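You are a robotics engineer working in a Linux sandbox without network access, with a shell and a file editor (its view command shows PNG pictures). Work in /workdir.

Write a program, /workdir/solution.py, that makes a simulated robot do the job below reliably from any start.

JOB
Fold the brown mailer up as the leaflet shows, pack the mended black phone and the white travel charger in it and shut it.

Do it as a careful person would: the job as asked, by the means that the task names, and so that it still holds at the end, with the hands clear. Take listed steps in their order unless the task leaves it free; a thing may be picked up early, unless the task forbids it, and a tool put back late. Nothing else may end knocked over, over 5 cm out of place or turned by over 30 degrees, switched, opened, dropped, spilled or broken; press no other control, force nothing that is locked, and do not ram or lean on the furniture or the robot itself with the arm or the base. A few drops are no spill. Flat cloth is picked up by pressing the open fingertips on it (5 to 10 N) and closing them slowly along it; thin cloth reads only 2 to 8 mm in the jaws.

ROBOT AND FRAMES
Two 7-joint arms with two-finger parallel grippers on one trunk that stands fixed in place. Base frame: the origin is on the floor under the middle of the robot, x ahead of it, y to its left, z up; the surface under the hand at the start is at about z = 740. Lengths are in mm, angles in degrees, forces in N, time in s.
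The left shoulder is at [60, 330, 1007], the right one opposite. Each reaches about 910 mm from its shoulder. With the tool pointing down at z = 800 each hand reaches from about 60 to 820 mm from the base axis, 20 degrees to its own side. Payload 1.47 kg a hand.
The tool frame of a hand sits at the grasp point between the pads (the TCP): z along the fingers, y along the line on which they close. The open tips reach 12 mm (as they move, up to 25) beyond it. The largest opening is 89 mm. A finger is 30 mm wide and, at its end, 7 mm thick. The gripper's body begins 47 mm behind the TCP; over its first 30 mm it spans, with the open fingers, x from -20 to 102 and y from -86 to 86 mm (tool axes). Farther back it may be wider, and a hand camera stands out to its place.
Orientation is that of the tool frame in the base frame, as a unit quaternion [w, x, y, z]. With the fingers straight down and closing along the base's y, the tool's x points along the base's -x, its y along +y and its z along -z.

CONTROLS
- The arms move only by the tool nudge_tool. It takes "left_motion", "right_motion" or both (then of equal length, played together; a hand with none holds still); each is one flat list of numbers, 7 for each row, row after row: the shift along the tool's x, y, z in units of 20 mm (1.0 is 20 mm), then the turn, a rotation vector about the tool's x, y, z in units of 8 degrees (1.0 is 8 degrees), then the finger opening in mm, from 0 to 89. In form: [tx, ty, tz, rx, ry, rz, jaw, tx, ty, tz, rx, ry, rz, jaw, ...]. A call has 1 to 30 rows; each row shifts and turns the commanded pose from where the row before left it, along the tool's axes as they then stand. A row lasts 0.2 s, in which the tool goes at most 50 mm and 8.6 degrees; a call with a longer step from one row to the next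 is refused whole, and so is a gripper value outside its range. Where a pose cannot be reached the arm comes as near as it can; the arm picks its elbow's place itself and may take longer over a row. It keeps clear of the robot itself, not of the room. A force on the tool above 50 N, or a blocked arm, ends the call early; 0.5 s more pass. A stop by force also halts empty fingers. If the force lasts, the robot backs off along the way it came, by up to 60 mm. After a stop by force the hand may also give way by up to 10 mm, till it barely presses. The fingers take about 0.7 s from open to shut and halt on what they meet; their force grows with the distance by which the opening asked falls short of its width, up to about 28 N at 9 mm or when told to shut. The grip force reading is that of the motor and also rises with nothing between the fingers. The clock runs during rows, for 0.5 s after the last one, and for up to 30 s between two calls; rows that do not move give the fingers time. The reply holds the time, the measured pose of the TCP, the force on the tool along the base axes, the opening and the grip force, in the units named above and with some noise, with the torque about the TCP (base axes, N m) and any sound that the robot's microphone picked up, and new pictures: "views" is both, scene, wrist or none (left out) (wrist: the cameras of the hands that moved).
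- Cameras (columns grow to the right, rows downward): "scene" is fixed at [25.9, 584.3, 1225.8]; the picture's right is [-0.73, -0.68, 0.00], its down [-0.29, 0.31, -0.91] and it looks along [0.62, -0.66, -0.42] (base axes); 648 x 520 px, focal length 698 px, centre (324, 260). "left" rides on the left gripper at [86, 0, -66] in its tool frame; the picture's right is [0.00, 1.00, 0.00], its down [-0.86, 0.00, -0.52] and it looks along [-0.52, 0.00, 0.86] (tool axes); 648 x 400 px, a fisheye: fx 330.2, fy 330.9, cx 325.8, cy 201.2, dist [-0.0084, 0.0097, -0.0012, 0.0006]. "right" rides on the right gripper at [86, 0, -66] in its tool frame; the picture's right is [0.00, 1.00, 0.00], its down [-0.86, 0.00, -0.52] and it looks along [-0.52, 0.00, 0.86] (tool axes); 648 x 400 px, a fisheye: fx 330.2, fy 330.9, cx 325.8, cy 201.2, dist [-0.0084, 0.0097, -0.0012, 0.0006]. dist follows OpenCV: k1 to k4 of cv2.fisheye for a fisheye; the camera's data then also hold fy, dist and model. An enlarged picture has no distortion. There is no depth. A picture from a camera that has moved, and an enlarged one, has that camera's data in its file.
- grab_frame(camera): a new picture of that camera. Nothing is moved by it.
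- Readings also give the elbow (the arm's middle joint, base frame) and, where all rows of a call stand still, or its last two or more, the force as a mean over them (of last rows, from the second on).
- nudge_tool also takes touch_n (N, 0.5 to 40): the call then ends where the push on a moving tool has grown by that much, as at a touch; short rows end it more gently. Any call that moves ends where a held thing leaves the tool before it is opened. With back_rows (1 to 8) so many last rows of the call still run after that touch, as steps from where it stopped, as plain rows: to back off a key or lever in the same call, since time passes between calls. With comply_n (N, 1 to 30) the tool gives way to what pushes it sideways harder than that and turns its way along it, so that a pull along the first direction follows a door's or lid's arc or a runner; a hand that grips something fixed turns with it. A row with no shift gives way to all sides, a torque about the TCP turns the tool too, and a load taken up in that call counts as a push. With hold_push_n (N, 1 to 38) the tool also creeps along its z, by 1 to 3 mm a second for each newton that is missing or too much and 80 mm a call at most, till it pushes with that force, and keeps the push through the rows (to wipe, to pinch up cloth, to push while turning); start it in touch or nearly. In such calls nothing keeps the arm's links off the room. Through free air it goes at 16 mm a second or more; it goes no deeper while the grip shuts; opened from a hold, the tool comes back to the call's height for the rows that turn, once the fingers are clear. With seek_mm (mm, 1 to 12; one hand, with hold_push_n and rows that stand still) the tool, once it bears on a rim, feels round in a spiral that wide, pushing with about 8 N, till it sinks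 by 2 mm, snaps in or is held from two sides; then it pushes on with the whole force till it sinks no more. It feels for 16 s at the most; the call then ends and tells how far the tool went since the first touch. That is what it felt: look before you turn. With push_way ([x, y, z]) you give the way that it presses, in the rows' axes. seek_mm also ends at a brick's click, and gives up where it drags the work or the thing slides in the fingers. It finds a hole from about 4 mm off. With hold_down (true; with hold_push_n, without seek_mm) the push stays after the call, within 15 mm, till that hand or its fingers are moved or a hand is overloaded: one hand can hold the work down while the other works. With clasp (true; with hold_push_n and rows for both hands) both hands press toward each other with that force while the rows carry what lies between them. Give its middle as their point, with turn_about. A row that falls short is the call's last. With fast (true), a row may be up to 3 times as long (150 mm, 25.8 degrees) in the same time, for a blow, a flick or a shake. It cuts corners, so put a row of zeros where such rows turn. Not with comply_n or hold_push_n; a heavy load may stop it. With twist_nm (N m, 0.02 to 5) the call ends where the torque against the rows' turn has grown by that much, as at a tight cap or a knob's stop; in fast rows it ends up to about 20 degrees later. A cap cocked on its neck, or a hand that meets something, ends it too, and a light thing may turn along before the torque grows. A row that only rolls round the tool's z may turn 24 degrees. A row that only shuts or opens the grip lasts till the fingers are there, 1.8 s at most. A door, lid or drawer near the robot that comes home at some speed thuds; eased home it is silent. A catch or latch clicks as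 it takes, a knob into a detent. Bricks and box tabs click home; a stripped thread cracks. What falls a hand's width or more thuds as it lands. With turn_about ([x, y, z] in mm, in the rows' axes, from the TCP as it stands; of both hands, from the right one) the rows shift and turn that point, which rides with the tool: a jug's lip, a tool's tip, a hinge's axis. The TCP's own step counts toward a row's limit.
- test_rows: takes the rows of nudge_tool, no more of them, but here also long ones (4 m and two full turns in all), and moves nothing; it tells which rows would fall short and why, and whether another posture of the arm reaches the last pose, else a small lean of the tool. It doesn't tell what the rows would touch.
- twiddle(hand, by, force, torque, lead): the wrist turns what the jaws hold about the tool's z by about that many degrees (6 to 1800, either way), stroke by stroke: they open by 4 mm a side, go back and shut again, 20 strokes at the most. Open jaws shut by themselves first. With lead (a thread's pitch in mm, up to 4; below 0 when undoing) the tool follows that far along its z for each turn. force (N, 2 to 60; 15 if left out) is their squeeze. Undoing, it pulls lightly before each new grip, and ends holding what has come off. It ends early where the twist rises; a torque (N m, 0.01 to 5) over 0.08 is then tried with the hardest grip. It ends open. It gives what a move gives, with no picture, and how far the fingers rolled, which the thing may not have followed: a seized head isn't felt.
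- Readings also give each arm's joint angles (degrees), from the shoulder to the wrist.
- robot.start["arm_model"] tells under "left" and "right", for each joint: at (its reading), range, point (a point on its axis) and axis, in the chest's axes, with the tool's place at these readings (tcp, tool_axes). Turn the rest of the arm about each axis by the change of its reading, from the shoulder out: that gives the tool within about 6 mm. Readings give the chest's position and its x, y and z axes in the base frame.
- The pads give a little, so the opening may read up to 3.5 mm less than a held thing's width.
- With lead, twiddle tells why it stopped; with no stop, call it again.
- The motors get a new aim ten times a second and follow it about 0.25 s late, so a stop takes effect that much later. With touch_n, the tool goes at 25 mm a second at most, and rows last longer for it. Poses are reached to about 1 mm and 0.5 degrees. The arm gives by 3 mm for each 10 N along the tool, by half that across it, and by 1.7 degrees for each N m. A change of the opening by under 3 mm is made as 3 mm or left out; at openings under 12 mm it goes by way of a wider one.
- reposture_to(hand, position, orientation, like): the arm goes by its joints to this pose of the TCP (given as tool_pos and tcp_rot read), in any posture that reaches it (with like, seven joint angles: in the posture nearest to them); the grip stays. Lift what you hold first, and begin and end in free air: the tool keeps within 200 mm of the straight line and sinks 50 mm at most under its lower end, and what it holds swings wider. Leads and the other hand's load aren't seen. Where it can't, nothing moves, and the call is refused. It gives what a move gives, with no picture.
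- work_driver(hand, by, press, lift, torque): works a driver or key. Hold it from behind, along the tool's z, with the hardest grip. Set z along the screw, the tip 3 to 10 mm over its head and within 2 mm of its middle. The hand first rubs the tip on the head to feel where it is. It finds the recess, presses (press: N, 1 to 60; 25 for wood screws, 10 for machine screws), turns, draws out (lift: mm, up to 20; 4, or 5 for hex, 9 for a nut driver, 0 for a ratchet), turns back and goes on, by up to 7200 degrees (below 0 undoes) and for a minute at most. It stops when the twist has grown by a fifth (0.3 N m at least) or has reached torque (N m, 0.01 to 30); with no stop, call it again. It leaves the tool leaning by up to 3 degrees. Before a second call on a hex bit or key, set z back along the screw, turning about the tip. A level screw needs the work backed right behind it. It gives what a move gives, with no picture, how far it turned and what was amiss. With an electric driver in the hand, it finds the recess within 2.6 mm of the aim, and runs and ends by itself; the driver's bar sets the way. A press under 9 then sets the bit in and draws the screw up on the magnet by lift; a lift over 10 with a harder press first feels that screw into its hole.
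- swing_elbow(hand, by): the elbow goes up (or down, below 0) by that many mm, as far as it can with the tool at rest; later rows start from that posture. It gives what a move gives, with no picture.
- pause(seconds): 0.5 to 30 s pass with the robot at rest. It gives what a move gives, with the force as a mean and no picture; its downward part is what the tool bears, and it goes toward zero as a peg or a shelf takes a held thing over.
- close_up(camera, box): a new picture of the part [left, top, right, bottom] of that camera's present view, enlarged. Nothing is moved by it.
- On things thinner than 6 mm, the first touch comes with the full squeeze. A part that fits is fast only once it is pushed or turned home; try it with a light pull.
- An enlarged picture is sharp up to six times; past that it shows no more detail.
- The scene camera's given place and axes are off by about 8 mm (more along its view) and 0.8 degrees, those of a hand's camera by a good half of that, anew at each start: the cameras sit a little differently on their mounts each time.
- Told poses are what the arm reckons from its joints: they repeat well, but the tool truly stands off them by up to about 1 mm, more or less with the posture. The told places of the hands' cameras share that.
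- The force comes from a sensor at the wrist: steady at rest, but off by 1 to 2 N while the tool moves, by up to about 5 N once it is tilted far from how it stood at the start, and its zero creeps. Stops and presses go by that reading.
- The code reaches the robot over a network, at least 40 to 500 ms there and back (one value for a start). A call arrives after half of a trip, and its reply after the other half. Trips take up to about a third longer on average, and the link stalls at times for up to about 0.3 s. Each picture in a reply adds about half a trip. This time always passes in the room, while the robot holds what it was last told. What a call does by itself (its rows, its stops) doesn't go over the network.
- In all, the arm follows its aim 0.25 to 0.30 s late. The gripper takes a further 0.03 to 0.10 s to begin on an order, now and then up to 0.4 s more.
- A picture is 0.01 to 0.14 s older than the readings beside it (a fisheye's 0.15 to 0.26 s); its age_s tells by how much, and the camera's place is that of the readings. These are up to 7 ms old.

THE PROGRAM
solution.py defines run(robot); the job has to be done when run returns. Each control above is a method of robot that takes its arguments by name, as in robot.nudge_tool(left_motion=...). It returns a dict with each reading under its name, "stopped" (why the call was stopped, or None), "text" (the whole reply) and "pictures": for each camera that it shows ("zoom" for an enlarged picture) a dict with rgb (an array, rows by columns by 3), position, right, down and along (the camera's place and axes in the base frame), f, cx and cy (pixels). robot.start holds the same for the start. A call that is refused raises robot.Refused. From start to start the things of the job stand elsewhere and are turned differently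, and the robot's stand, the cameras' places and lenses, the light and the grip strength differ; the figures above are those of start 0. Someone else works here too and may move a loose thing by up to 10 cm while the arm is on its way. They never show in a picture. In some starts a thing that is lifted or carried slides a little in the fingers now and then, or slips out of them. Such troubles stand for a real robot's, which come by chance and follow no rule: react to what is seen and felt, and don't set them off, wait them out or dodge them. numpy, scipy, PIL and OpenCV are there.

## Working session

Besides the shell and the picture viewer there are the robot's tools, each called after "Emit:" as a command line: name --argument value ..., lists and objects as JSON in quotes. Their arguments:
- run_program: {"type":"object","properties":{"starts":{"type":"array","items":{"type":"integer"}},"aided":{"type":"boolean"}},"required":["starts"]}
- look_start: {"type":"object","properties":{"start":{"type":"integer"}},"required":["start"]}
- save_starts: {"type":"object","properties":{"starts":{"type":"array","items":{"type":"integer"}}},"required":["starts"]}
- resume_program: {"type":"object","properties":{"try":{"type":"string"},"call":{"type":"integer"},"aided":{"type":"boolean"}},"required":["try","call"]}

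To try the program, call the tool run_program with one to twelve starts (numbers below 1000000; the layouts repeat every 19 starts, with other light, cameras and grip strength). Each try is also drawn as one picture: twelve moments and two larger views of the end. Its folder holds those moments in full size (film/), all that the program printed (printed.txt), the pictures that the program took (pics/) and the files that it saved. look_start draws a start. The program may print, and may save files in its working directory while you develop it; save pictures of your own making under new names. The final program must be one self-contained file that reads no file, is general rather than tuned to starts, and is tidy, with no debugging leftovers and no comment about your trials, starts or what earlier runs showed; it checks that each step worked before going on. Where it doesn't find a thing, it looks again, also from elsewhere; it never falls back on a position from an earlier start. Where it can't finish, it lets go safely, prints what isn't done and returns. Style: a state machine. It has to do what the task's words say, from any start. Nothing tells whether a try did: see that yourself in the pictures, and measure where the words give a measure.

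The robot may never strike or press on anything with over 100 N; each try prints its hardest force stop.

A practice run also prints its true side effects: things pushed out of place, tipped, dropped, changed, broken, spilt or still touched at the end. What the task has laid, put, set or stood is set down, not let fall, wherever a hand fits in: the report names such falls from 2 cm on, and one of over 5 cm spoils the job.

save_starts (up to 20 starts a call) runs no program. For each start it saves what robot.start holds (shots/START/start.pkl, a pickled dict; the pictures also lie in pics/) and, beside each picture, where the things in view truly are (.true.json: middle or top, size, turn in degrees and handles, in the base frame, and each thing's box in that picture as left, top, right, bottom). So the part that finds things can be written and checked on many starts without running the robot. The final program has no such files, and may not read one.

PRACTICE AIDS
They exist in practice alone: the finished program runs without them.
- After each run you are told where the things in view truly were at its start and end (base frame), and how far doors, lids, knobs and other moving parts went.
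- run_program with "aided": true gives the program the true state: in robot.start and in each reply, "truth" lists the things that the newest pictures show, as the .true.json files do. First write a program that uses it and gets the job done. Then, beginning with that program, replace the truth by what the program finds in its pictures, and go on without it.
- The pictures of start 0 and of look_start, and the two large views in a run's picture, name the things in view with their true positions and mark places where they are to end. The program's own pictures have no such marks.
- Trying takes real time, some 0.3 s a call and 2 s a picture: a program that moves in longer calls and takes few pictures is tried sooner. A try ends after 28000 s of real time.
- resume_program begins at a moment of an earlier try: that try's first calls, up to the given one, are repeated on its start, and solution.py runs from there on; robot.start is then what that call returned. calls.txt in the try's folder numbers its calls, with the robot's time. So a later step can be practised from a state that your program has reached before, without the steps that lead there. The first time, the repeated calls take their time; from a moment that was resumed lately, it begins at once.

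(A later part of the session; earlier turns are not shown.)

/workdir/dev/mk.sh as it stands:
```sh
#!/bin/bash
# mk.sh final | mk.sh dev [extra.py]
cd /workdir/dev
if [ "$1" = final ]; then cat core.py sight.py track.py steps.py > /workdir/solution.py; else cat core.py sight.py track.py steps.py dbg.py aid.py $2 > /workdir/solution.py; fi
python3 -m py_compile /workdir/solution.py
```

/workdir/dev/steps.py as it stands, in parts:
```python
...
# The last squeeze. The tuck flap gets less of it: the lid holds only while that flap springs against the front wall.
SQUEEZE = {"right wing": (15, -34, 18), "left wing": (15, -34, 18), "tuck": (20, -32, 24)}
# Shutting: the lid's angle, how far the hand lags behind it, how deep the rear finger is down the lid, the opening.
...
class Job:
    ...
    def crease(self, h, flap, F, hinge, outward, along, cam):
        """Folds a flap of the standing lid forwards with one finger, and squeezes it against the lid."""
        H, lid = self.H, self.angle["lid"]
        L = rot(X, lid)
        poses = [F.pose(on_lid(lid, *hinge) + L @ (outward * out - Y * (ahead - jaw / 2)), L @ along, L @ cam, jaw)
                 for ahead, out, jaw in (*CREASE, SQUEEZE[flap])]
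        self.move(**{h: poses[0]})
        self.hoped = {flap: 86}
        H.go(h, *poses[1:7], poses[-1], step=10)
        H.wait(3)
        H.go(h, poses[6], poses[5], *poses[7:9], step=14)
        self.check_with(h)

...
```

Emit:
resume_program --try "066_start73" --call 332 --aided true

```text
start 73: the program ran to its end; ended at 919 s after 62 calls; force stops 0; side effects: none; picture: runs/068_start73/film.png
truly, at the start (base frame, mm): brown mailer middle [462.0, -75.0, 741.0], turned -64.0 degrees; mended black phone middle [589.0, -315.0, 748.0], turned -24.0 degrees; brown mailer inside top [466.0, -73.0, 743.0], turned -64.0 degrees; white travel charger middle [571.0, 260.0, 751.0], turned -179.0 degrees; brown mailer left inner wall middle [380.0, 92.0, 741.0], turned to -0.0 degrees (shut 90.0, open 0.0); brown mailer left wall top middle [395.0, 63.0, 741.0], turned to -0.0 degrees (shut 90.0, open 0.0); brown mailer left back ear middle [487.0, 57.0, 741.0], turned to 0.0 degrees (shut 90.0, open 0.0); brown mailer left outer wall middle [409.0, 32.0, 741.0], turned to -0.0 degrees (shut 90.0, open 0.0); brown mailer left lid wing middle [564.0, 86.0, 741.0], turned to 0.0 degrees (shut 90.0, open 0.0); brown mailer left front ear middle [342.0, -14.0, 741.0], turned to -0.0 degrees (shut 90.0, open 0.0); brown mailer back wall middle [536.0, -38.0, 741.0], turned to -0.0 degrees (shut 90.0, open 0.0); brown mailer lid middle [608.0, -3.0, 741.0], turned to -0.0 degrees (shut 90.0, open 0.0); brown mailer front wall middle [389.0, -111.0, 741.0], turned to 0.0 degrees (shut 90.0, open 0.0); brown mailer tuck flap middle [677.0, 31.0, 741.0], turned to -0.0 degrees (shut 90.0, open 0.0); brown mailer right back ear middle [582.0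, -135.0, 741.0], turned to 0.0 degrees (shut 90.0, open 0.0); brown mailer right lid wing middle [652.0, -92.0, 741.0], turned to 0.0 degrees (shut 90.0, open 0.0)
truly, at the end (base frame, mm): brown mailer middle [473.0, 33.0, 741.0], turned 89.0 degrees; brown mailer right wall top middle [474.0, 118.0, 803.0], turned to 88.0 degrees (shut 90.0, open 0.0); brown mailer left wall top middle [472.0, -53.0, 802.0], turned to 92.8 degrees (shut 90.0, open 0.0); brown mailer right lid wing middle [473.0, 109.0, 778.0], turned to 91.2 degrees (shut 90.0, open 0.0); brown mailer left lid wing middle [471.0, -43.0, 778.0], turned to 92.6 degrees (shut 90.0, open 0.0); brown mailer right outer wall middle [475.0, 121.0, 772.0], turned to 89.5 degrees (shut 90.0, open 0.0); brown mailer left outer wall middle [472.0, -56.0, 772.0], turned to 89.6 degrees (shut 90.0, open 0.0); brown mailer right inner wall middle [474.0, 114.0, 773.0], turned to 91.3 degrees (shut 90.0, open 0.0); brown mailer left inner wall middle [472.0, -49.0, 773.0], turned to 86.5 degrees (shut 90.0, open 0.0); brown mailer lid middle [473.0, 33.0, 800.0], turned to 91.3 degrees (shut 90.0, open 0.0); brown mailer front wall middle [525.0, 32.0, 772.0], turned to 89.2 degrees (shut 90.0, open 0.0); brown mailer tuck flap middle [522.0, 32.0, 771.0], turned to 88.3 degrees (shut 90.0, open 0.0); brown mailer back wall middle [422.0, 33.0, 772.0], turned to 91.2 degrees (shut 90.0, open 0.0); mailer leaflet middle [950.0, -74.0, 873.0], turned -84.0 degrees
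truly, parts that move: brown mailer left inner wall turns from 90 (shut) to 0 (open) degrees: -0 at the start, -0 to 86.5 on the way, 86.5 at the end; brown mailer left wall top turns from 90 (shut) to 0 (open) degrees: -0 at the start, -0 to 93.2 on the way, 92.8 at the end; brown mailer left back ear turns from 90 (shut) to 0 (open) degrees: 0 at the start, 0 to 0 on the way, 0 at the end; brown mailer left outer wall turns from 90 (shut) to 0 (open) degrees: -0 at the start, -0 to 89.6 on the way, 89.6 at the end; brown mailer left lid wing turns from 90 (shut) to 0 (open) degrees: 0 at the start, 0 to 92.7 on the way, 92.6 at the end; brown mailer left front ear turns from 90 (shut) to 0 (open) degrees: -0 at the start, -0 to -0 on the way, -0 at the end; brown mailer back wall turns from 90 (shut) to 0 (open) degrees: -0 at the start, -0 to 91.3 on the way, 91.2 at the end; brown mailer lid turns from 90 (shut) to 0 (open) degrees: -0 at the start, -12 to 91.4 on the way, 91.3 at the end
754 tuck_flap: L0q15 tuck=81
tuck {'lid': -11.9, 'tuck': 79.1, 'left wing': -0.1, 'right wing': 92.7, 'front': 89.5, 'back': 89.9}
780 left_wing: L1q10 | L2q12 | L3q13 lw=93
lw {'lid': -11.5, 'tuck': 78.9, 'left wing': 91.3, 'right wing': 92.6, 'front': 90.0, 'back': 90.1}
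832 shut_lid: L4q13 | L5q10 lid=92 tuck=109(88)
shut {'lid': 91.3, 'tuck': 88.3, 'left wing': 91.2, 'right wing': 92.6, 'front': 89.2, 'back': 91.2}
later {'lid': 91.3, 'tuck': 88.3, 'left wing': 91.2, 'right wing': 92.6, 'front': 89.2, 'back': 91.2}
```

Emit:
resume_program --try "066_start64" --call 385 --aided true

```text
start 64: the program ran to its end; ended at 889 s after 22 calls; force stops 0; side effects: none; picture: runs/069_start64/film.png
truly, at the start (base frame, mm): brown mailer middle [373.0, -146.0, 741.0], turned -100.0 degrees; mended black phone middle [484.0, -373.0, 748.0], turned 116.0 degrees; brown mailer inside top [376.0, -147.0, 743.0], turned -100.0 degrees; white travel charger middle [534.0, 273.0, 751.0], turned -101.0 degrees; brown mailer left inner wall middle [406.0, 37.0, 741.0], turned to -0.0 degrees (shut 90.0, open 0.0); brown mailer left wall top middle [400.0, 4.0, 741.0], turned to -0.0 degrees (shut 90.0, open 0.0); brown mailer left outer wall middle [394.0, -29.0, 741.0], turned to -0.0 degrees (shut 90.0, open 0.0); brown mailer left back ear middle [471.0, -55.0, 741.0], turned to 0.0 degrees (shut 90.0, open 0.0); brown mailer left front ear middle [312.0, -26.0, 741.0], turned to -0.0 degrees (shut 90.0, open 0.0); brown mailer left lid wing middle [550.0, -77.0, 741.0], turned to 0.0 degrees (shut 90.0, open 0.0); brown mailer right outer wall middle [351.0, -263.0, 741.0], turned to -0.0 degrees (shut 90.0, open 0.0); brown mailer right wall top middle [345.0, -296.0, 741.0], turned to -0.0 degrees (shut 90.0, open 0.0); brown mailer right back ear middle [433.0, -266.0, 741.0], turned to 0.0 degrees (shut 90.0, open 0.0); brown mailer right inner wall middle [340.0, -329.0, 741.0], turned to -0.0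 degrees (shut 90.0, open 0.0); brown mailer back wall middle [453.0, -161.0, 741.0], turned to -0.0 degrees (shut 90.0, open 0.0); brown mailer right front ear middle [274.0, -237.0, 741.0], turned to -0.0 degrees (shut 90.0, open 0.0)
truly, at the end (base frame, mm): brown mailer middle [458.0, 32.0, 741.0], turned 89.0 degrees; mended black phone middle [463.0, 36.0, 751.0], turned -1.0 degrees; brown mailer right wall top middle [460.0, 117.0, 803.0], turned to 84.0 degrees (shut 90.0, open 0.0); brown mailer left wall top middle [457.0, -53.0, 803.0], turned to 89.9 degrees (shut 90.0, open 0.0); brown mailer right lid wing middle [464.0, 109.0, 793.0], turned to 89.8 degrees (shut 90.0, open 0.0); brown mailer left lid wing middle [461.0, -43.0, 793.0], turned to 93.8 degrees (shut 90.0, open 0.0); brown mailer left outer wall middle [457.0, -56.0, 772.0], turned to 89.5 degrees (shut 90.0, open 0.0); brown mailer right outer wall middle [460.0, 121.0, 772.0], turned to 89.6 degrees (shut 90.0, open 0.0); brown mailer right inner wall middle [460.0, 114.0, 774.0], turned to 95.3 degrees (shut 90.0, open 0.0); brown mailer lid middle [457.0, 32.0, 814.0], turned to 75.1 degrees (shut 90.0, open 0.0); brown mailer tuck flap middle [506.0, 31.0, 799.0], turned to 101.2 degrees (shut 90.0, open 0.0); brown mailer front wall middle [510.0, 31.0, 772.0], turned to 89.3 degrees (shut 90.0, open 0.0); brown mailer back wall middle [408.0, 33.0, 772.0], turned to 91.1 degrees (shut 90.0, open 0.0); mailer leaflet middle [844.0, -70.0, 873.0], turned -102.0 degrees
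truly, parts that move: brown mailer left inner wall turns from 90 (shut) to 0 (open) degrees: -0 at the start, -0 to 107.7 on the way, 89.4 at the end; brown mailer left wall top turns from 90 (shut) to 0 (open) degrees: -0 at the start, -0 to 99.2 on the way, 89.9 at the end; brown mailer left outer wall turns from 90 (shut) to 0 (open) degrees: -0 at the start, -0 to 90.4 on the way, 89.5 at the end; brown mailer left back ear turns from 90 (shut) to 0 (open) degrees: 0 at the start, -53.6 to 155.4 on the way, 89.5 at the end; brown mailer left front ear turns from 90 (shut) to 0 (open) degrees: -0 at the start, -11.3 to 149.7 on the way, 89.4 at the end; brown mailer left lid wing turns from 90 (shut) to 0 (open) degrees: 0 at the start, 0 to 163.6 on the way, 93.8 at the end; brown mailer right outer wall turns from 90 (shut) to 0 (open) degrees: -0 at the start, -0 to 90.1 on the way, 89.6 at the end; brown mailer right wall top turns from 90 (shut) to 0 (open) degrees: -0 at the start, -1.1 to 90.4 on the way, 84 at the end
838 shut_lid: L0q9 lid=77 tuck=99
shut {'lid': 75.1, 'tuck': 101.2, 'left wing': 89.8, 'right wing': 93.8, 'front': 89.3, 'back': 91.1}
```

```bash
cd /workdir/dev; sed -i 's/"tuck": (20, -32, 24)/"tuck": (21, -31, 25)/; s/self.hoped = {flap: 86}/self.hoped = {flap: 82 if flap == "tuck" else 89}/' steps.py; grep -n "SQUEEZE\|self.hoped = {flap" steps.py; ./mk.sh dev; mkdir -p old/070; cp core.py sight.py track.py steps.py old/070/
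```

```text
17:SQUEEZE = {"right wing": (15, -34, 18), "left wing": (15, -34, 18), "tuck": (21, -31, 25)}
622:                 for ahead, out, jaw in (*CREASE, SQUEEZE[flap])]
624:        self.hoped = {flap: 82 if flap == "tuck" else 89}
```

Emit:
run_program --starts '[78,79,81,82,83,85,88,89,90,91,92,93]' --aided true

```text
start 78: the program ran to its end; ended at 962 s after 425 calls; force stops 0; side effects: none; picture: runs/070_start78/film.png
truly, at the start (base frame, mm): brown mailer middle [613.0, -90.0, 741.0], turned -55.0 degrees; mended black phone middle [655.0, -340.0, 748.0], turned -171.0 degrees; brown mailer inside top [617.0, -87.0, 743.0], turned -55.0 degrees; white travel charger middle [640.0, 294.0, 751.0], turned -97.0 degrees; brown mailer left inner wall middle [506.0, 62.0, 741.0], turned to -0.0 degrees (shut 90.0, open 0.0); brown mailer left wall top middle [525.0, 35.0, 741.0], turned to -0.0 degrees (shut 90.0, open 0.0); brown mailer left outer wall middle [544.0, 7.0, 741.0], turned to -0.0 degrees (shut 90.0, open 0.0); brown mailer left front ear middle [485.0, -49.0, 741.0], turned to -0.0 degrees (shut 90.0, open 0.0); brown mailer left back ear middle [617.0, 45.0, 741.0], turned to 0.0 degrees (shut 90.0, open 0.0); brown mailer front wall middle [547.0, -137.0, 741.0], turned to 0.0 degrees (shut 90.0, open 0.0); brown mailer left lid wing middle [688.0, 85.0, 741.0], turned to 0.0 degrees (shut 90.0, open 0.0); brown mailer right front ear middle [610.0, -224.0, 741.0], turned to -0.0 degrees (shut 90.0, open 0.0); brown mailer back wall middle [680.0, -42.0, 741.0], turned to -0.0 degrees (shut 90.0, open 0.0); brown mailer right outer wall middle [682.0, -187.0, 741.0], turned to -0.0 degrees (shut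 90.0, open 0.0); brown mailer lid middle [746.0, 5.0, 741.0], turned to -0.0 degrees (shut 90.0, open 0.0); brown mailer right wall top middle [702.0, -214.0, 741.0], turned to -0.0 degrees (shut 90.0, open 0.0)
truly, at the end (base frame, mm): brown mailer middle [481.0, 34.0, 741.0], turned 90.0 degrees; brown mailer right wall top middle [480.0, 120.0, 803.0], turned to 87.3 degrees (shut 90.0, open 0.0); brown mailer left wall top middle [481.0, -51.0, 803.0], turned to 90.3 degrees (shut 90.0, open 0.0); brown mailer right lid wing middle [479.0, 111.0, 778.0], turned to 90.3 degrees (shut 90.0, open 0.0); brown mailer left lid wing middle [480.0, -42.0, 778.0], turned to 90.3 degrees (shut 90.0, open 0.0); brown mailer right outer wall middle [480.0, 123.0, 772.0], turned to 89.5 degrees (shut 90.0, open 0.0); brown mailer left outer wall middle [481.0, -54.0, 772.0], turned to 89.5 degrees (shut 90.0, open 0.0); brown mailer right inner wall middle [480.0, 116.0, 773.0], turned to 92.0 degrees (shut 90.0, open 0.0); brown mailer left inner wall middle [481.0, -47.0, 773.0], turned to 89.0 degrees (shut 90.0, open 0.0); brown mailer lid middle [481.0, 34.0, 800.0], turned to 91.4 degrees (shut 90.0, open 0.0); brown mailer front wall middle [533.0, 35.0, 772.0], turned to 89.2 degrees (shut 90.0, open 0.0); brown mailer tuck flap middle [530.0, 35.0, 771.0], turned to 88.2 degrees (shut 90.0, open 0.0); brown mailer back wall middle [430.0, 34.0, 772.0], turned to 91.2 degrees (shut 90.0, open 0.0); mailer leaflet middle [957.0, -146.0, 873.0], turned -96.0 degrees
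truly, parts that move: brown mailer left inner wall turns from 90 (shut) to 0 (open) degrees: -0 at the start, -0 to 108.7 on the way, 89 at the end; brown mailer left wall top turns from 90 (shut) to 0 (open) degrees: -0 at the start, -0 to 99 on the way, 90.3 at the end; brown mailer left outer wall turns from 90 (shut) to 0 (open) degrees: -0 at the start, -0.1 to 90.2 on the way, 89.5 at the end; brown mailer left front ear turns from 90 (shut) to 0 (open) degrees: -0 at the start, -8.6 to 153.7 on the way, 89.4 at the end; brown mailer left back ear turns from 90 (shut) to 0 (open) degrees: 0 at the start, -53.4 to 149.1 on the way, 89.5 at the end; brown mailer front wall turns from 90 (shut) to 0 (open) degrees: 0 at the start, 0 to 138.4 on the way, 89.2 at the end; brown mailer left lid wing turns from 90 (shut) to 0 (open) degrees: 0 at the start, 0 to 157.3 on the way, 90.3 at the end; brown mailer right front ear turns from 90 (shut) to 0 (open) degrees: -0 at the start, -8.6 to 154 on the way, 89.4 at the end
   >> ELBOW [78.9, -460.0, 1273.9]
   >> ELBOW [78.9, -460.0, 1273.9]
   >> ELBOW [78.9, -460.0, 1273.9]
   edge 396 [613.8 -89.2] 305 [array([ 651., -336.]), array([630., 294.])]
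0 survey: 
[47] TROUBLE | l tip[-226.2   95.1  224.9] F[ 0.4  0.  -0.1] w13.6 | r tip[ 227.7 -112.4   13.7] F[ 0.2 -0.  -0. ] w77.6
26 clear_area: 
clear_area: the fingers missed the phone
47 recover: L2q18
54 clear_area: L4q17
82 clear_area: L6q17
105 drag_blank: L7q-6/17 moved[-48.  19.]
125 drag_blank: L8q-6/17 moved[-44.  18.]
146 drag_blank: L9q-5/16 moved[-38.  10.]
166 turn_blank: L10q16
205 raise_tuck: slid-0.9 | L11q16 ERR3,-1,0.2 tuck=28
240 back_wall: L12q14 back=90 lid=-10 tuck=20 lbe=-27 rbe=-29
291 front_wall: slid-3.5 | L13q14 front=80 lfe=-1 rfe=-3
368 place_box: L14q14 | L15q17
409 right_ears: L16q16 rbe=86 rfe=89
458 left_ears: L17q16 | L18q20 | L19q17 lbe=86 lfe=89
   >> heard: click
539 left_wall: slid-2.3 | L20q13 lw=90
   >> stopped in row 24 (right hand): the held thing left the tool; the commanded pose is now the measured one
   >> heard: click
601 right_wall: L21q11 | L22q16 | slid0.7 | L23q11 rw=90
691 pack_phone: L24q10 | L26q13 | L27q10
747 pack_charger: L29q13 ERR3,-1,-0.1 | L30q10
787 right_wing: L31q12 | L32q12 rw=90
   >> stopped in row 19 (right hand): the held thing left the tool; the commanded pose is now the measured one
824 tuck_flap: L33q13 tuck=83
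854 left_wing: L34q10 | L35q13 | L36q13 lw=91
903 shut_lid: L37q9 | L38q10 lid=92 tuck=108(88)
The mailer is folded, packed and shut.

start 79: the program ran to its end; ended at 870 s after 388 calls; force stops 0; side effects: none; picture: runs/070_start79/film.png
truly, at the start (base frame, mm): brown mailer middle [461.0, 10.0, 741.0], turned -76.0 degrees; mended black phone middle [552.0, -265.0, 748.0], turned -81.0 degrees; brown mailer inside top [465.0, 11.0, 743.0], turned -76.0 degrees; white travel charger middle [516.0, 263.0, 751.0], turned -153.0 degrees; brown mailer left wall top middle [425.0, 159.0, 741.0], turned to -0.0 degrees (shut 90.0, open 0.0); brown mailer left outer wall middle [433.0, 126.0, 741.0], turned to -0.0 degrees (shut 90.0, open 0.0); brown mailer left inner wall middle [417.0, 191.0, 741.0], turned to -0.0 degrees (shut 90.0, open 0.0); brown mailer left back ear middle [514.0, 134.0, 741.0], turned to 0.0 degrees (shut 90.0, open 0.0); brown mailer left front ear middle [357.0, 96.0, 741.0], turned to -0.0 degrees (shut 90.0, open 0.0); brown mailer right front ear middle [408.0, -113.0, 741.0], turned to -0.0 degrees (shut 90.0, open 0.0); brown mailer right wall top middle [497.0, -138.0, 741.0], turned to -0.0 degrees (shut 90.0, open 0.0); brown mailer right outer wall middle [489.0, -105.0, 741.0], turned to -0.0 degrees (shut 90.0, open 0.0); brown mailer right inner wall middle [505.0, -170.0, 741.0], turned to -0.0 degrees (shut 90.0, open 0.0); brown mailer left lid wing middle [595.0, 145.0, 741.0], turned to 0.0 degrees (shut 90.0, open 0.0); brown mailer back wall middle [541.0, 30.0, 741.0], turned to -0.0 degrees (shut 90.0, open 0.0); brown mailer front wall middle [381.0, -9.0, 741.0], turned to 0.0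 degrees (shut 90.0, open 0.0)
truly, at the end (base frame, mm): brown mailer left wall top middle [459.0, -52.0, 802.0], turned to 91.0 degrees (shut 90.0, open 0.0); brown mailer right wall top middle [459.0, 118.0, 803.0], turned to 90.0 degrees (shut 90.0, open 0.0); brown mailer right lid wing middle [458.0, 110.0, 778.0], turned to 90.0 degrees (shut 90.0, open 0.0); brown mailer left lid wing middle [457.0, -43.0, 778.0], turned to 92.3 degrees (shut 90.0, open 0.0); brown mailer left outer wall middle [459.0, -55.0, 772.0], turned to 89.5 degrees (shut 90.0, open 0.0); brown mailer right outer wall middle [459.0, 122.0, 772.0], turned to 89.5 degrees (shut 90.0, open 0.0); brown mailer left inner wall middle [459.0, -48.0, 773.0], turned to 88.4 degrees (shut 90.0, open 0.0); brown mailer right inner wall middle [459.0, 114.0, 773.0], turned to 89.4 degrees (shut 90.0, open 0.0); brown mailer lid middle [458.0, 33.0, 800.0], turned to 91.4 degrees (shut 90.0, open 0.0); brown mailer front wall middle [511.0, 33.0, 772.0], turned to 89.2 degrees (shut 90.0, open 0.0); brown mailer tuck flap middle [508.0, 33.0, 771.0], turned to 88.2 degrees (shut 90.0, open 0.0); brown mailer back wall middle [408.0, 33.0, 772.0], turned to 91.2 degrees (shut 90.0, open 0.0); mailer leaflet middle [824.0, -37.0, 873.0], turned -93.0 degrees
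truly, parts that move: brown mailer left wall top turns from 90 (shut) to 0 (open) degrees: -0 at the start, -0 to 99 on the way, 91 at the end; brown mailer left outer wall turns from 90 (shut) to 0 (open) degrees: -0 at the start, -0 to 90.3 on the way, 89.5 at the end; brown mailer left inner wall turns from 90 (shut) to 0 (open) degrees: -0 at the start, -0 to 108 on the way, 88.4 at the end; brown mailer left back ear turns from 90 (shut) to 0 (open) degrees: 0 at the start, -57.1 to 151.2 on the way, 89.5 at the end; brown mailer left front ear turns from 90 (shut) to 0 (open) degrees: -0 at the start, -8 to 152.5 on the way, 89.4 at the end; brown mailer right front ear turns from 90 (shut) to 0 (open) degrees: -0 at the start, -8 to 153.6 on the way, 89.4 at the end; brown mailer right wall top turns from 90 (shut) to 0 (open) degrees: -0 at the start, -0.6 to 95.9 on the way, 90 at the end; brown mailer right outer wall turns from 90 (shut) to 0 (open) degrees: -0 at the start, -0 to 90.3 on the way, 89.5 at the end
   edge 246 [459.5  10.8] 284 [array([ 549., -264.]), array([510., 273.])]
0 survey: 
26 clear_area: L2q23
50 clear_area: L4q23
   >> stopped in row 2 (left hand): the held thing left the tool; the commanded pose is now the measured one
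79 turn_blank: L5q23 moved[-8.  0.]
119 raise_tuck: slid-1.5 | L6q20 tuck=28
154 back_wall: L7q19 back=90 lid=-12 tuck=25 lbe=-31 rbe=-33
203 front_wall: slid-6.0 | L8q17 front=80 lfe=-3 rfe=0
281 place_box: L9q17 | L10q20
321 right_ears: L11q16 rbe=90 rfe=89
370 left_ears: L12q17 | L13q19 | L14q18 lbe=87 lfe=87
   >> heard: click
448 left_wall: slid-2.0 | L15q14 lw=90
   >> stopped in row 24 (right hand): the held thing left the tool; the commanded pose is now the measured one
   >> heard: click
513 right_wall: L16q14 | L17q17 | slid-1.2 | L18q15 rw=90
602 pack_phone: L19q14 | L21q16 | L22q14
656 pack_charger: L24q15 | L25q14
700 right_wing: L26q14 | L27q15 rw=93
735 tuck_flap: L28q13 tuck=82
762 left_wing: L29q11 | L30q14 | L31q14 lw=91
812 shut_lid: L32q10 | L33q10 lid=92 tuck=108(88)
The mailer is folded, packed and shut.

start 81: the program ran to its end; ended at 829 s after 385 calls; force stops 0; side effects: none; picture: runs/070_start81/film.png
truly, at the start (base frame, mm): brown mailer middle [556.0, -27.0, 741.0], turned -67.0 degrees; mended black phone middle [556.0, -278.0, 748.0], turned -129.0 degrees; brown mailer inside top [560.0, -26.0, 743.0], turned -67.0 degrees; white travel charger middle [595.0, 367.0, 751.0], turned 70.0 degrees; brown mailer left inner wall middle [485.0, 144.0, 741.0], turned to -0.0 degrees (shut 90.0, open 0.0); brown mailer left wall top middle [498.0, 114.0, 741.0], turned to -0.0 degrees (shut 90.0, open 0.0); brown mailer left back ear middle [589.0, 103.0, 741.0], turned to 0.0 degrees (shut 90.0, open 0.0); brown mailer left outer wall middle [511.0, 82.0, 741.0], turned to -0.0 degrees (shut 90.0, open 0.0); brown mailer left lid wing middle [668.0, 127.0, 741.0], turned to 0.0 degrees (shut 90.0,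 open 0.0); brown mailer left front ear middle [441.0, 41.0, 741.0], turned to -0.0 degrees (shut 90.0, open 0.0); brown mailer back wall middle [632.0, 4.0, 741.0], turned to -0.0 degrees (shut 90.0, open 0.0); brown mailer right front ear middle [524.0, -158.0, 741.0], turned to -0.0 degrees (shut 90.0, open 0.0); brown mailer lid middle [706.0, 35.0, 741.0], turned to -0.0 degrees (shut 90.0, open 0.0); brown mailer front wall middle [481.0, -59.0, 741.0], turned to 0.0 degrees (shut 90.0, open 0.0); brown mailer right outer wall middle [602.0, -137.0, 741.0], turned to -0.0 degrees (shut 90.0, open 0.0); brown mailer tuck flap middle [777.0, 65.0, 741.0], turned to -0.0 degrees (shut 90.0, open 0.0)
truly, at the end (base frame, mm): brown mailer left wall top middle [477.0, -52.0, 802.0], turned to 91.8 degrees (shut 90.0, open 0.0); brown mailer right wall top middle [471.0, 118.0, 803.0], turned to 88.9 degrees (shut 90.0, open 0.0); brown mailer left lid wing middle [475.0, -44.0, 778.0], turned to 90.6 degrees (shut 90.0, open 0.0); brown mailer right lid wing middle [470.0, 110.0, 778.0], turned to 89.7 degrees (shut 90.0, open 0.0); brown mailer left outer wall middle [477.0, -55.0, 772.0], turned to 89.6 degrees (shut 90.0, open 0.0); brown mailer right outer wall middle [471.0, 122.0, 772.0], turned to 89.5 degrees (shut 90.0, open 0.0); brown mailer left inner wall middle [476.0, -48.0, 773.0], turned to 87.6 degrees (shut 90.0, open 0.0); brown mailer right inner wall middle [471.0, 115.0, 773.0], turned to 90.4 degrees (shut 90.0, open 0.0); brown mailer lid middle [473.0, 33.0, 800.0], turned to 91.4 degrees (shut 90.0, open 0.0); brown mailer front wall middle [526.0, 35.0, 772.0], turned to 89.2 degrees (shut 90.0, open 0.0); brown mailer tuck flap middle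 [523.0, 35.0, 771.0], turned to 88.2 degrees (shut 90.0, open 0.0); brown mailer back wall middle [423.0, 32.0, 772.0], turned to 91.2 degrees (shut 90.0, open 0.0); mailer leaflet middle [916.0, -6.0, 873.0], turned -94.0 degrees
truly, parts that move: brown mailer left inner wall turns from 90 (shut) to 0 (open) degrees: -0 at the start, -0 to 108.1 on the way, 87.6 at the end; brown mailer left wall top turns from 90 (shut) to 0 (open) degrees: -0 at the start, -1 to 99.2 on the way, 91.8 at the end; brown mailer left back ear turns from 90 (shut) to 0 (open) degrees: 0 at the start, -56.8 to 150.7 on the way, 89.5 at the end; brown mailer left outer wall turns from 90 (shut) to 0 (open) degrees: -0 at the start, -0 to 90.4 on the way, 89.6 at the end; brown mailer left lid wing turns from 90 (shut) to 0 (open) degrees: 0 at the start, 0 to 158.2 on the way, 90.6 at the end; brown mailer left front ear turns from 90 (shut) to 0 (open) degrees: -0 at the start, -9.4 to 152.7 on the way, 89.4 at the end; brown mailer back wall turns from 90 (shut) to 0 (open) degrees: -0 at the start, -0 to 154.4 on the way, 91.2 at the end; brown mailer right front ear turns from 90 (shut) to 0 (open) degrees: -0 at the start, -9.4 to 150.9 on the way, 89.4 at the end
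   edge 351 [556.7 -26.3] 293 [array([ 555., -276.]), array([603., 366.])]
0 survey: 
24 clear_area: L2q20
50 drag_blank: L3q-6/20 moved[-49.   3.]
   >> stopped in row 2 (left hand): the held thing left the tool; the commanded pose is now the measured one
67 turn_blank: L4q19
105 raise_tuck: slid-2.0 | L5q18 tuck=27
139 back_wall: L6q16 back=91 lid=-13 tuck=24 lbe=-30 rbe=-31
188 front_wall: slid-4.6 | L7q16 moved[2. 6.] front=80 lfe=0 rfe=-1
262 place_box: L8q16 | L9q15
302 right_ears: L10q15 rbe=86 rfe=88
350 left_ears: L11q16 | L12q20 | L13q19 lbe=88 lfe=86
   >> stopped in row 24 (left hand): the held thing left the tool; the commanded pose is now the measured one
   >> heard: click
428 left_wall: slid-3.4 | L14q15 lw=90
   >> stopped in row 24 (right hand): the held thing left the tool; the commanded pose is now the measured one
   >> heard: click
488 right_wall: L15q14 | L16q14 | slid-0.4 | L17q12 rw=90
574 pack_phone: L18q13 | L20q13 | L21q12
627 pack_charger: L23q13 | L24q12
665 right_wing: L25q12 | L26q13 rw=90
699 tuck_flap: L27q13 tuck=84
726 left_wing: L28q10 | L29q13 | L30q14 lw=91
773 shut_lid: L31q12 | L32q9 lid=92 tuck=108(88)
The mailer is folded, packed and shut.

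start 82: the program ran to its end; ended at 886 s after 391 calls; force stops 0; side effects: none; picture: runs/070_start82/film.png
truly, at the start (base frame, mm): brown mailer middle [570.0, 65.0, 741.0], turned 177.0 degrees; mended black phone middle [557.0, -279.0, 748.0], turned 142.0 degrees; brown mailer inside top [570.0, 61.0, 743.0], turned 177.0 degrees; white travel charger middle [548.0, 339.0, 751.0], turned 50.0 degrees; brown mailer right front ear middle [467.0, 151.0, 741.0], turned to -0.0 degrees (shut 90.0, open 0.0); brown mailer front wall middle [575.0, 147.0, 741.0], turned to 0.0 degrees (shut 90.0, open 0.0); brown mailer right lid wing middle [462.0, -92.0, 741.0], turned to 0.0 degrees (shut 90.0, open 0.0); brown mailer right outer wall middle [451.0, 72.0, 741.0], turned to -0.0 degrees (shut 90.0, open 0.0); brown mailer right wall top middle [417.0, 74.0, 741.0], turned to -0.0 degrees (shut 90.0, open 0.0); brown mailer right inner wall middle [384.0, 75.0, 741.0], turned to -0.0 degrees (shut 90.0, open 0.0); brown mailer right back ear middle [458.0, -9.0, 741.0], turned to 0.0 degrees (shut 90.0, open 0.0); brown mailer lid middle [561.0, -97.0, 741.0], turned to -0.0 degrees (shut 90.0, open 0.0); brown mailer tuck flap middle [557.0, -174.0, 741.0], turned to -0.0 degrees (shut 90.0, open 0.0); brown mailer back wall middle [565.0, -17.0, 741.0], turned to -0.0 degrees (shut 90.0, open 0.0); brown mailer left front ear middle [682.0, 139.0, 741.0], turned to -0.0 degrees (shut 90.0, open 0.0); brown mailer left lid wing middle [660.0, -103.0, 741.0], turned to 0.0 degrees (shut 90.0, open 0.0)
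truly, at the end (base frame, mm): brown mailer middle [473.0, 32.0, 741.0], turned 91.0 degrees; brown mailer left wall top middle [474.0, -53.0, 802.0], turned to 93.2 degrees (shut 90.0, open 0.0); brown mailer right wall top middle [472.0, 117.0, 803.0], turned to 88.8 degrees (shut 90.0, open 0.0); brown mailer left lid wing middle [473.0, -45.0, 778.0], turned to 91.4 degrees (shut 90.0, open 0.0); brown mailer right lid wing middle [471.0, 109.0, 778.0], turned to 90.1 degrees (shut 90.0, open 0.0); brown mailer left outer wall middle [474.0, -57.0, 772.0], turned to 89.6 degrees (shut 90.0, open 0.0); brown mailer right outer wall middle [472.0, 120.0, 772.0], turned to 89.5 degrees (shut 90.0, open 0.0); brown mailer left inner wall middle [474.0, -50.0, 772.0], turned to 86.1 degrees (shut 90.0, open 0.0); brown mailer right inner wall middle [472.0, 113.0, 773.0], turned to 90.5 degrees (shut 90.0, open 0.0); brown mailer lid middle [473.0, 32.0, 800.0], turned to 91.4 degrees (shut 90.0, open 0.0); brown mailer front wall middle [525.0, 33.0, 772.0], turned to 89.2 degrees (shut 90.0, open 0.0); brown mailer tuck flap middle [522.0, 33.0, 771.0], turned to 88.2 degrees (shut 90.0, open 0.0); brown mailer back wall middle [422.0, 31.0, 772.0], turned to 91.2 degrees (shut 90.0, open 0.0); mailer leaflet middle [923.0, 0.0, 873.0], turned -90.0 degrees
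truly, parts that move: brown mailer right front ear turns from 90 (shut) to 0 (open) degrees: -0 at the start, -14.4 to 153.3 on the way, 89.4 at the end; brown mailer front wall turns from 90 (shut) to 0 (open) degrees: 0 at the start, 0 to 140.9 on the way, 89.2 at the end; brown mailer right lid wing turns from 90 (shut) to 0 (open) degrees: 0 at the start, -0.5 to 156.9 on the way, 90.1 at the end; brown mailer right outer wall turns from 90 (shut) to 0 (open) degrees: -0 at the start, -0 to 90.4 on the way, 89.5 at the end; brown mailer right wall top turns from 90 (shut) to 0 (open) degrees: -0 at the start, -0 to 97.5 on the way, 88.8 at the end; brown mailer right inner wall turns from 90 (shut) to 0 (open) degrees: -0 at the start, -0 to 108.5 on the way, 90.5 at the end; brown mailer right back ear turns from 90 (shut) to 0 (open) degrees: 0 at the start, -52.3 to 150.8 on the way, 89.5 at the end; brown mailer lid turns from 90 (shut) to 0 (open) degrees: -0 at the start, -25 to 91.4 on the way, 91.4 at the end
   edge 351 [569.9  66.6] 177 [array([ 555., -276.]), array([555., 336.])]
0 survey: 
27 clear_area: L2q20
58 clear_area: L4q20
   >> ELBOW [33.0, -442.9, 1281.1]
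   >> ELBOW [33.2, -442.0, 1280.9]
85 turn_blank: L5q19
131 raise_tuck: slid-0.4 | L6q16 tuck=29
166 back_wall: L7q18 back=90 lid=-10 tuck=20 lbe=-27 rbe=-27 rfe=15(0)
214 front_wall: slid-5.2 | L8q16 front=81 lfe=-4 rfe=-6
292 place_box: L9q17 | L10q17
332 right_ears: L11q16 rbe=86 rfe=88
383 left_ears: L12q16 | L13q18 | L14q18 lbe=88 lfe=89
   >> heard: click
462 left_wall: slid-2.5 | L15q13 lw=90
   >> stopped in row 24 (right hand): the held thing left the tool; the commanded pose is now the measured one
   >> heard: click
525 right_wall: L16q14 | L17q15 | slid0.9 | L18q12 rw=90
614 pack_phone: L19q13 | L21q12 | L22q13
670 pack_charger: L24q14 | L25q13
714 right_wing: L26q13 | L27q14 rw=91
750 tuck_flap: L28q13 tuck=83
778 left_wing: L29q11 | L30q12 | L31q12 lw=91
826 shut_lid: L32q12 | L33q9 lid=92 tuck=109(88)
The mailer is folded, packed and shut.

start 83: the program ran to its end; ended at 852 s after 382 calls; force stops 0; side effects: none; picture: runs/070_start83/film.png
truly, at the start (base frame, mm): brown mailer middle [372.0, -146.0, 741.0], turned -100.0 degrees; mended black phone middle [484.0, -373.0, 748.0], turned 116.0 degrees; brown mailer inside top [376.0, -147.0, 743.0], turned -100.0 degrees; white travel charger middle [534.0, 273.0, 751.0], turned -101.0 degrees; brown mailer left inner wall middle [406.0, 37.0, 741.0], turned to -0.0 degrees (shut 90.0, open 0.0); brown mailer left wall top middle [400.0, 4.0, 741.0], turned to -0.0 degrees (shut 90.0, open 0.0); brown mailer left back ear middle [471.0, -55.0, 741.0], turned to 0.0 degrees (shut 90.0, open 0.0); brown mailer left outer wall middle [394.0, -29.0, 741.0], turned to -0.0 degrees (shut 90.0, open 0.0); brown mailer left lid wing middle [550.0, -77.0, 741.0], turned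 to 0.0 degrees (shut 90.0, open 0.0); brown mailer left front ear middle [312.0, -26.0, 741.0], turned to -0.0 degrees (shut 90.0, open 0.0); brown mailer right inner wall middle [339.0, -329.0, 741.0], turned to -0.0 degrees (shut 90.0, open 0.0); brown mailer right wall top middle [345.0, -297.0, 741.0], turned to -0.0 degrees (shut 90.0, open 0.0); brown mailer right back ear middle [433.0, -266.0, 741.0], turned to 0.0 degrees (shut 90.0, open 0.0); brown mailer right outer wall middle [351.0, -263.0, 741.0], turned to -0.0 degrees (shut 90.0, open 0.0); brown mailer back wall middle [453.0, -161.0, 741.0], turned to -0.0 degrees (shut 90.0, open 0.0); brown mailer right lid wing middle [515.0, -273.0, 741.0], turned to 0.0 degrees (shut 90.0, open 0.0)
truly, at the end (base frame, mm): brown mailer left wall top middle [464.0, -51.0, 803.0], turned to 88.4 degrees (shut 90.0, open 0.0); brown mailer right wall top middle [459.0, 119.0, 803.0], turned to 86.9 degrees (shut 90.0, open 0.0); brown mailer left lid wing middle [462.0, -42.0, 778.0], turned to 92.0 degrees (shut 90.0, open 0.0); brown mailer right lid wing middle [458.0, 111.0, 778.0], turned to 89.6 degrees (shut 90.0, open 0.0); brown mailer left outer wall middle [464.0, -55.0, 772.0], turned to 89.5 degrees (shut 90.0, open 0.0); brown mailer left inner wall middle [464.0, -47.0, 773.0], turned to 91.0 degrees (shut 90.0, open 0.0); brown mailer right outer wall middle [459.0, 122.0, 772.0], turned to 89.5 degrees (shut 90.0, open 0.0); brown mailer right inner wall middle [459.0, 115.0, 773.0], turned to 92.4 degrees (shut 90.0, open 0.0); brown mailer lid middle [461.0, 34.0, 800.0], turned to 91.4 degrees (shut 90.0, open 0.0); brown mailer front wall middle [513.0, 35.0, 772.0], turned to 89.2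 degrees (shut 90.0, open 0.0); brown mailer tuck flap middle [510.0, 35.0, 771.0], turned to 88.2 degrees (shut 90.0, open 0.0); brown mailer back wall middle [411.0, 33.0, 772.0], turned to 91.2 degrees (shut 90.0, open 0.0); mailer leaflet middle [844.0, -70.0, 873.0], turned -102.0 degrees
truly, parts that move: brown mailer left inner wall turns from 90 (shut) to 0 (open) degrees: -0 at the start, -0.1 to 109.8 on the way, 91 at the end; brown mailer left wall top turns from 90 (shut) to 0 (open) degrees: -0 at the start, -0 to 99.2 on the way, 88.4 at the end; brown mailer left back ear turns from 90 (shut) to 0 (open) degrees: 0 at the start, -54.1 to 147.9 on the way, 89.5 at the end; brown mailer left outer wall turns from 90 (shut) to 0 (open) degrees: -0 at the start, -0 to 90.3 on the way, 89.5 at the end; brown mailer left lid wing turns from 90 (shut) to 0 (open) degrees: 0 at the start, 0 to 160.9 on the way, 92 at the end; brown mailer left front ear turns from 90 (shut) to 0 (open) degrees: -0 at the start, -8.4 to 151.5 on the way, 89.4 at the end; brown mailer right inner wall turns from 90 (shut) to 0 (open) degrees: -0 at the start, -0 to 110.1 on the way, 92.4 at the end; brown mailer right wall top turns from 90 (shut) to 0 (open) degrees: -0 at the start, -0 to 96 on the way, 86.9 at the end
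   edge 249 [ 371.8 -145.9] 260 [array([ 483., -372.]), array([525., 276.])]
0 survey: 
22 clear_area: L2q20
50 clear_area: L4q20
74 turn_blank: L5q22
114 raise_tuck: slid0.2 | L6q21 tuck=27
146 back_wall: L7q18 back=90 lid=-12 tuck=25 lbe=-31 rbe=-30
196 front_wall: slid-2.9 | L8q16 front=80 lfe=-2 rfe=2
271 place_box: L9q16 | L10q19
310 right_ears: L11q16 rbe=88 rfe=88
359 left_ears: L12q16 | L13q18 | L14q16 lbe=85 lfe=89
   >> heard: click
436 left_wall: slid-2.1 | L15q15 lw=90
   >> heard: click
499 right_wall: L16q14 | L17q16 | slid-0.1 | L18q15 rw=90
586 pack_phone: L19q14 | L21q16 | L22q13
643 pack_charger: L24q14 | L25q13
683 right_wing: L26q14 | L27q15 rw=93
718 tuck_flap: L28q13 tuck=85
745 left_wing: L29q10 | L30q12 | L31q13 lw=91
794 shut_lid: L32q11 | L33q8 lid=92 tuck=108(88)
The mailer is folded, packed and shut.

start 85: the program ran to its end; ended at 808 s after 389 calls; force stops 0; side effects: none; picture: runs/070_start85/film.png
truly, at the start (base frame, mm): brown mailer middle [524.0, -167.0, 741.0], turned -10.0 degrees; mended black phone middle [513.0, -404.0, 748.0], turned -62.0 degrees; brown mailer inside top [524.0, -163.0, 743.0], turned -10.0 degrees; white travel charger middle [605.0, 227.0, 751.0], turned -30.0 degrees; brown mailer left front ear middle [404.0, -227.0, 741.0], turned to -0.0 degrees (shut 90.0, open 0.0); brown mailer left lid wing middle [455.0, 10.0, 741.0], turned to 0.0 degrees (shut 90.0, open 0.0); brown mailer front wall middle [509.0, -248.0, 741.0], turned to 0.0 degrees (shut 90.0, open 0.0); brown mailer lid middle [553.0, -8.0, 741.0], turned to -0.0 degrees (shut 90.0, open 0.0); brown mailer left back ear middle [432.0, -69.0, 741.0], turned to 0.0 degrees (shut 90.0, open 0.0); brown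 mailer tuck flap middle [566.0, 68.0, 741.0], turned to -0.0 degrees (shut 90.0, open 0.0); brown mailer left outer wall middle [407.0, -146.0, 741.0], turned to -0.0 degrees (shut 90.0, open 0.0); brown mailer left wall top middle [373.0, -140.0, 741.0], turned to -0.0 degrees (shut 90.0, open 0.0); brown mailer back wall middle [538.0, -87.0, 741.0], turned to -0.0 degrees (shut 90.0, open 0.0); brown mailer left inner wall middle [341.0, -134.0, 741.0], turned to -0.0 degrees (shut 90.0, open 0.0); brown mailer right lid wing middle [651.0, -25.0, 741.0], turned to 0.0 degrees (shut 90.0, open 0.0); brown mailer right front ear middle [615.0, -266.0, 741.0], turned to -0.0 degrees (shut 90.0, open 0.0)
truly, at the end (base frame, mm): brown mailer middle [479.0, 33.0, 741.0], turned 90.0 degrees; brown mailer left wall top middle [480.0, -52.0, 802.0], turned to 90.5 degrees (shut 90.0, open 0.0); brown mailer right wall top middle [478.0, 118.0, 803.0], turned to 87.6 degrees (shut 90.0, open 0.0); brown mailer left lid wing middle [478.0, -44.0, 778.0], turned to 90.1 degrees (shut 90.0, open 0.0); brown mailer right lid wing middle [477.0, 110.0, 778.0], turned to 89.4 degrees (shut 90.0, open 0.0); brown mailer left outer wall middle [480.0, -56.0, 772.0], turned to 89.5 degrees (shut 90.0, open 0.0); brown mailer right outer wall middle [478.0, 121.0, 772.0], turned to 89.5 degrees (shut 90.0, open 0.0); brown mailer left inner wall middle [480.0, -49.0, 773.0], turned to 88.8 degrees (shut 90.0, open 0.0); brown mailer right inner wall middle [479.0, 114.0, 773.0], turned to 91.7 degrees (shut 90.0, open 0.0); brown mailer lid middle [479.0, 33.0, 800.0], turned to 91.4 degrees (shut 90.0, open 0.0); brown mailer front wall middle [531.0, 33.0, 772.0], turned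 to 89.2 degrees (shut 90.0, open 0.0); brown mailer tuck flap middle [528.0, 33.0, 771.0], turned to 88.2 degrees (shut 90.0, open 0.0); brown mailer back wall middle [428.0, 32.0, 772.0], turned to 91.2 degrees (shut 90.0, open 0.0); mailer leaflet middle [935.0, -45.0, 873.0], turned -85.0 degrees
truly, parts that move: brown mailer left front ear turns from 90 (shut) to 0 (open) degrees: -0 at the start, -9.4 to 153.2 on the way, 89.4 at the end; brown mailer left lid wing turns from 90 (shut) to 0 (open) degrees: 0 at the start, 0 to 157.7 on the way, 90.1 at the end; brown mailer front wall turns from 90 (shut) to 0 (open) degrees: 0 at the start, 0 to 138.8 on the way, 89.2 at the end; brown mailer lid turns from 90 (shut) to 0 (open) degrees: -0 at the start, -25 to 91.4 on the way, 91.4 at the end; brown mailer left back ear turns from 90 (shut) to 0 (open) degrees: 0 at the start, -52.5 to 151.6 on the way, 89.5 at the end; brown mailer tuck flap turns from 90 (shut) to 0 (open) degrees: -0 at the start, -0 to 142.4 on the way, 88.2 at the end; brown mailer left outer wall turns from 90 (shut) to 0 (open) degrees: -0 at the start, -0 to 90.2 on the way, 89.5 at the end; brown mailer left wall top turns from 90 (shut) to 0 (open) degrees: -0 at the start, -0.1 to 99.1 on the way, 90.5 at the end
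   >> ELBOW [26.9, -563.0, 1189.9]
   >> ELBOW [26.9, -563.0, 1189.9]
   >> ELBOW [26.9, -563.0, 1189.9]
   edge 351 [ 524.9 -167. ] 350 [array([ 516., -399.]), array([600., 219.])]
0 survey: 
24 clear_area: L2q21
52 turn_blank: L3q20
85 raise_tuck: slid-1.2 | L4q19 tuck=30
116 back_wall: L5q20 back=90 lid=-10 tuck=20 lbe=-28 rbe=-28
162 front_wall: slid-5.8 | L6q18 front=79 lfe=-3 rfe=-3
234 place_box: L7q16 | L8q20
271 right_ears: L9q18 rbe=86 rfe=86
317 left_ears: L10q17 | L11q19 | L12q17 lbe=86 lfe=88
   >> heard: click
392 left_wall: slid-2.2 | L13q13 lw=90
   >> heard: click
449 right_wall: L14q13 | L15q18 | slid-2.2 | L16q16 rw=90
529 pack_phone: L17q15 | L19q15 | L20q15
[597] TROUBLE | l tip[ 195.8 -175.5   11.9] F[-0.2 -0.1 -0.1] w68.4 | r tip[-151.9  -58.   224.8] F[0.1 0.2 0.3] w14.4
581 pack_charger: 
pack_charger: the fingers missed the charger
597 recover: L22q15
604 pack_charger: L25q16 | L26q15
646 right_wing: L27q15 | L28q16 rw=90
679 tuck_flap: L29q15 tuck=82
704 left_wing: L30q13 | L31q13 | L32q14 lw=90
750 shut_lid: L33q13 | L34q10 lid=92 tuck=108(88)
The mailer is folded, packed and shut.

start 88: the program ran to its end; ended at 881 s after 388 calls; force stops 0; side effects: none; picture: runs/070_start88/film.png
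truly, at the start (base frame, mm): brown mailer middle [464.0, 143.0, 741.0], turned -74.0 degrees; mended black phone middle [466.0, -193.0, 748.0], turned 63.0 degrees; brown mailer inside top [468.0, 144.0, 743.0], turned -74.0 degrees; white travel charger middle [508.0, 418.0, 751.0], turned 81.0 degrees; brown mailer right front ear middle [417.0, 17.0, 741.0], turned to -0.0 degrees (shut 90.0, open 0.0); brown mailer right inner wall middle [516.0, -35.0, 741.0], turned to -0.0 degrees (shut 90.0, open 0.0); brown mailer right wall top middle [507.0, -4.0, 741.0], turned to -0.0 degrees (shut 90.0, open 0.0); brown mailer left front ear middle [357.0, 224.0, 741.0], turned to -0.0 degrees (shut 90.0, open 0.0); brown mailer left outer wall middle [431.0, 257.0, 741.0], turned to -0.0 degrees (shut 90.0, open 0.0); brown mailer left wall top middle [422.0, 290.0, 741.0], turned to -0.0 degrees (shut 90.0, open 0.0); brown mailer right outer wall middle [497.0, 29.0, 741.0], turned to -0.0 degrees (shut 90.0, open 0.0); brown mailer left inner wall middle [413.0, 322.0, 741.0], turned to -0.0 degrees (shut 90.0, open 0.0); brown mailer left back ear middle [512.0, 269.0, 741.0], turned to 0.0 degrees (shut 90.0, open 0.0); brown mailer front wall middle [386.0, 120.0, 741.0], turned to 0.0 degrees (shut 90.0, open 0.0); brown mailer back wall middle [543.0, 166.0, 741.0], turned to -0.0 degrees (shut 90.0, open 0.0); brown mailer right back ear middle [572.0, 62.0, 741.0], turned to 0.0 degrees (shut 90.0, open 0.0)
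truly, at the end (base frame, mm): brown mailer middle [474.0, 30.0, 741.0], turned 92.0 degrees; brown mailer left wall top middle [477.0, -55.0, 803.0], turned to 90.3 degrees (shut 90.0, open 0.0); brown mailer right wall top middle [470.0, 115.0, 803.0], turned to 89.8 degrees (shut 90.0, open 0.0); brown mailer left lid wing middle [475.0, -47.0, 778.0], turned to 89.5 degrees (shut 90.0, open 0.0); brown mailer right lid wing middle [469.0, 106.0, 778.0], turned to 90.8 degrees (shut 90.0, open 0.0); brown mailer left outer wall middle [477.0, -59.0, 772.0], turned to 89.5 degrees (shut 90.0, open 0.0); brown mailer right outer wall middle [470.0, 118.0, 772.0], turned to 89.5 degrees (shut 90.0, open 0.0); brown mailer left inner wall middle [477.0, -52.0, 773.0], turned to 89.1 degrees (shut 90.0, open 0.0); brown mailer right inner wall middle [470.0, 111.0, 773.0], turned to 89.5 degrees (shut 90.0, open 0.0); brown mailer lid middle [473.0, 30.0, 800.0], turned to 91.4 degrees (shut 90.0, open 0.0); brown mailer front wall middle [525.0, 32.0, 772.0], turned to 89.2 degrees (shut 90.0, open 0.0); brown mailer tuck flap middle [522.0, 32.0, 771.0], turned to 88.2 degrees (shut 90.0, open 0.0); brown mailer back wall middle [423.0, 28.0, 772.0], turned to 91.2 degrees (shut 90.0, open 0.0); mailer leaflet middle [874.0, -18.0, 873.0], turned -104.0 degrees
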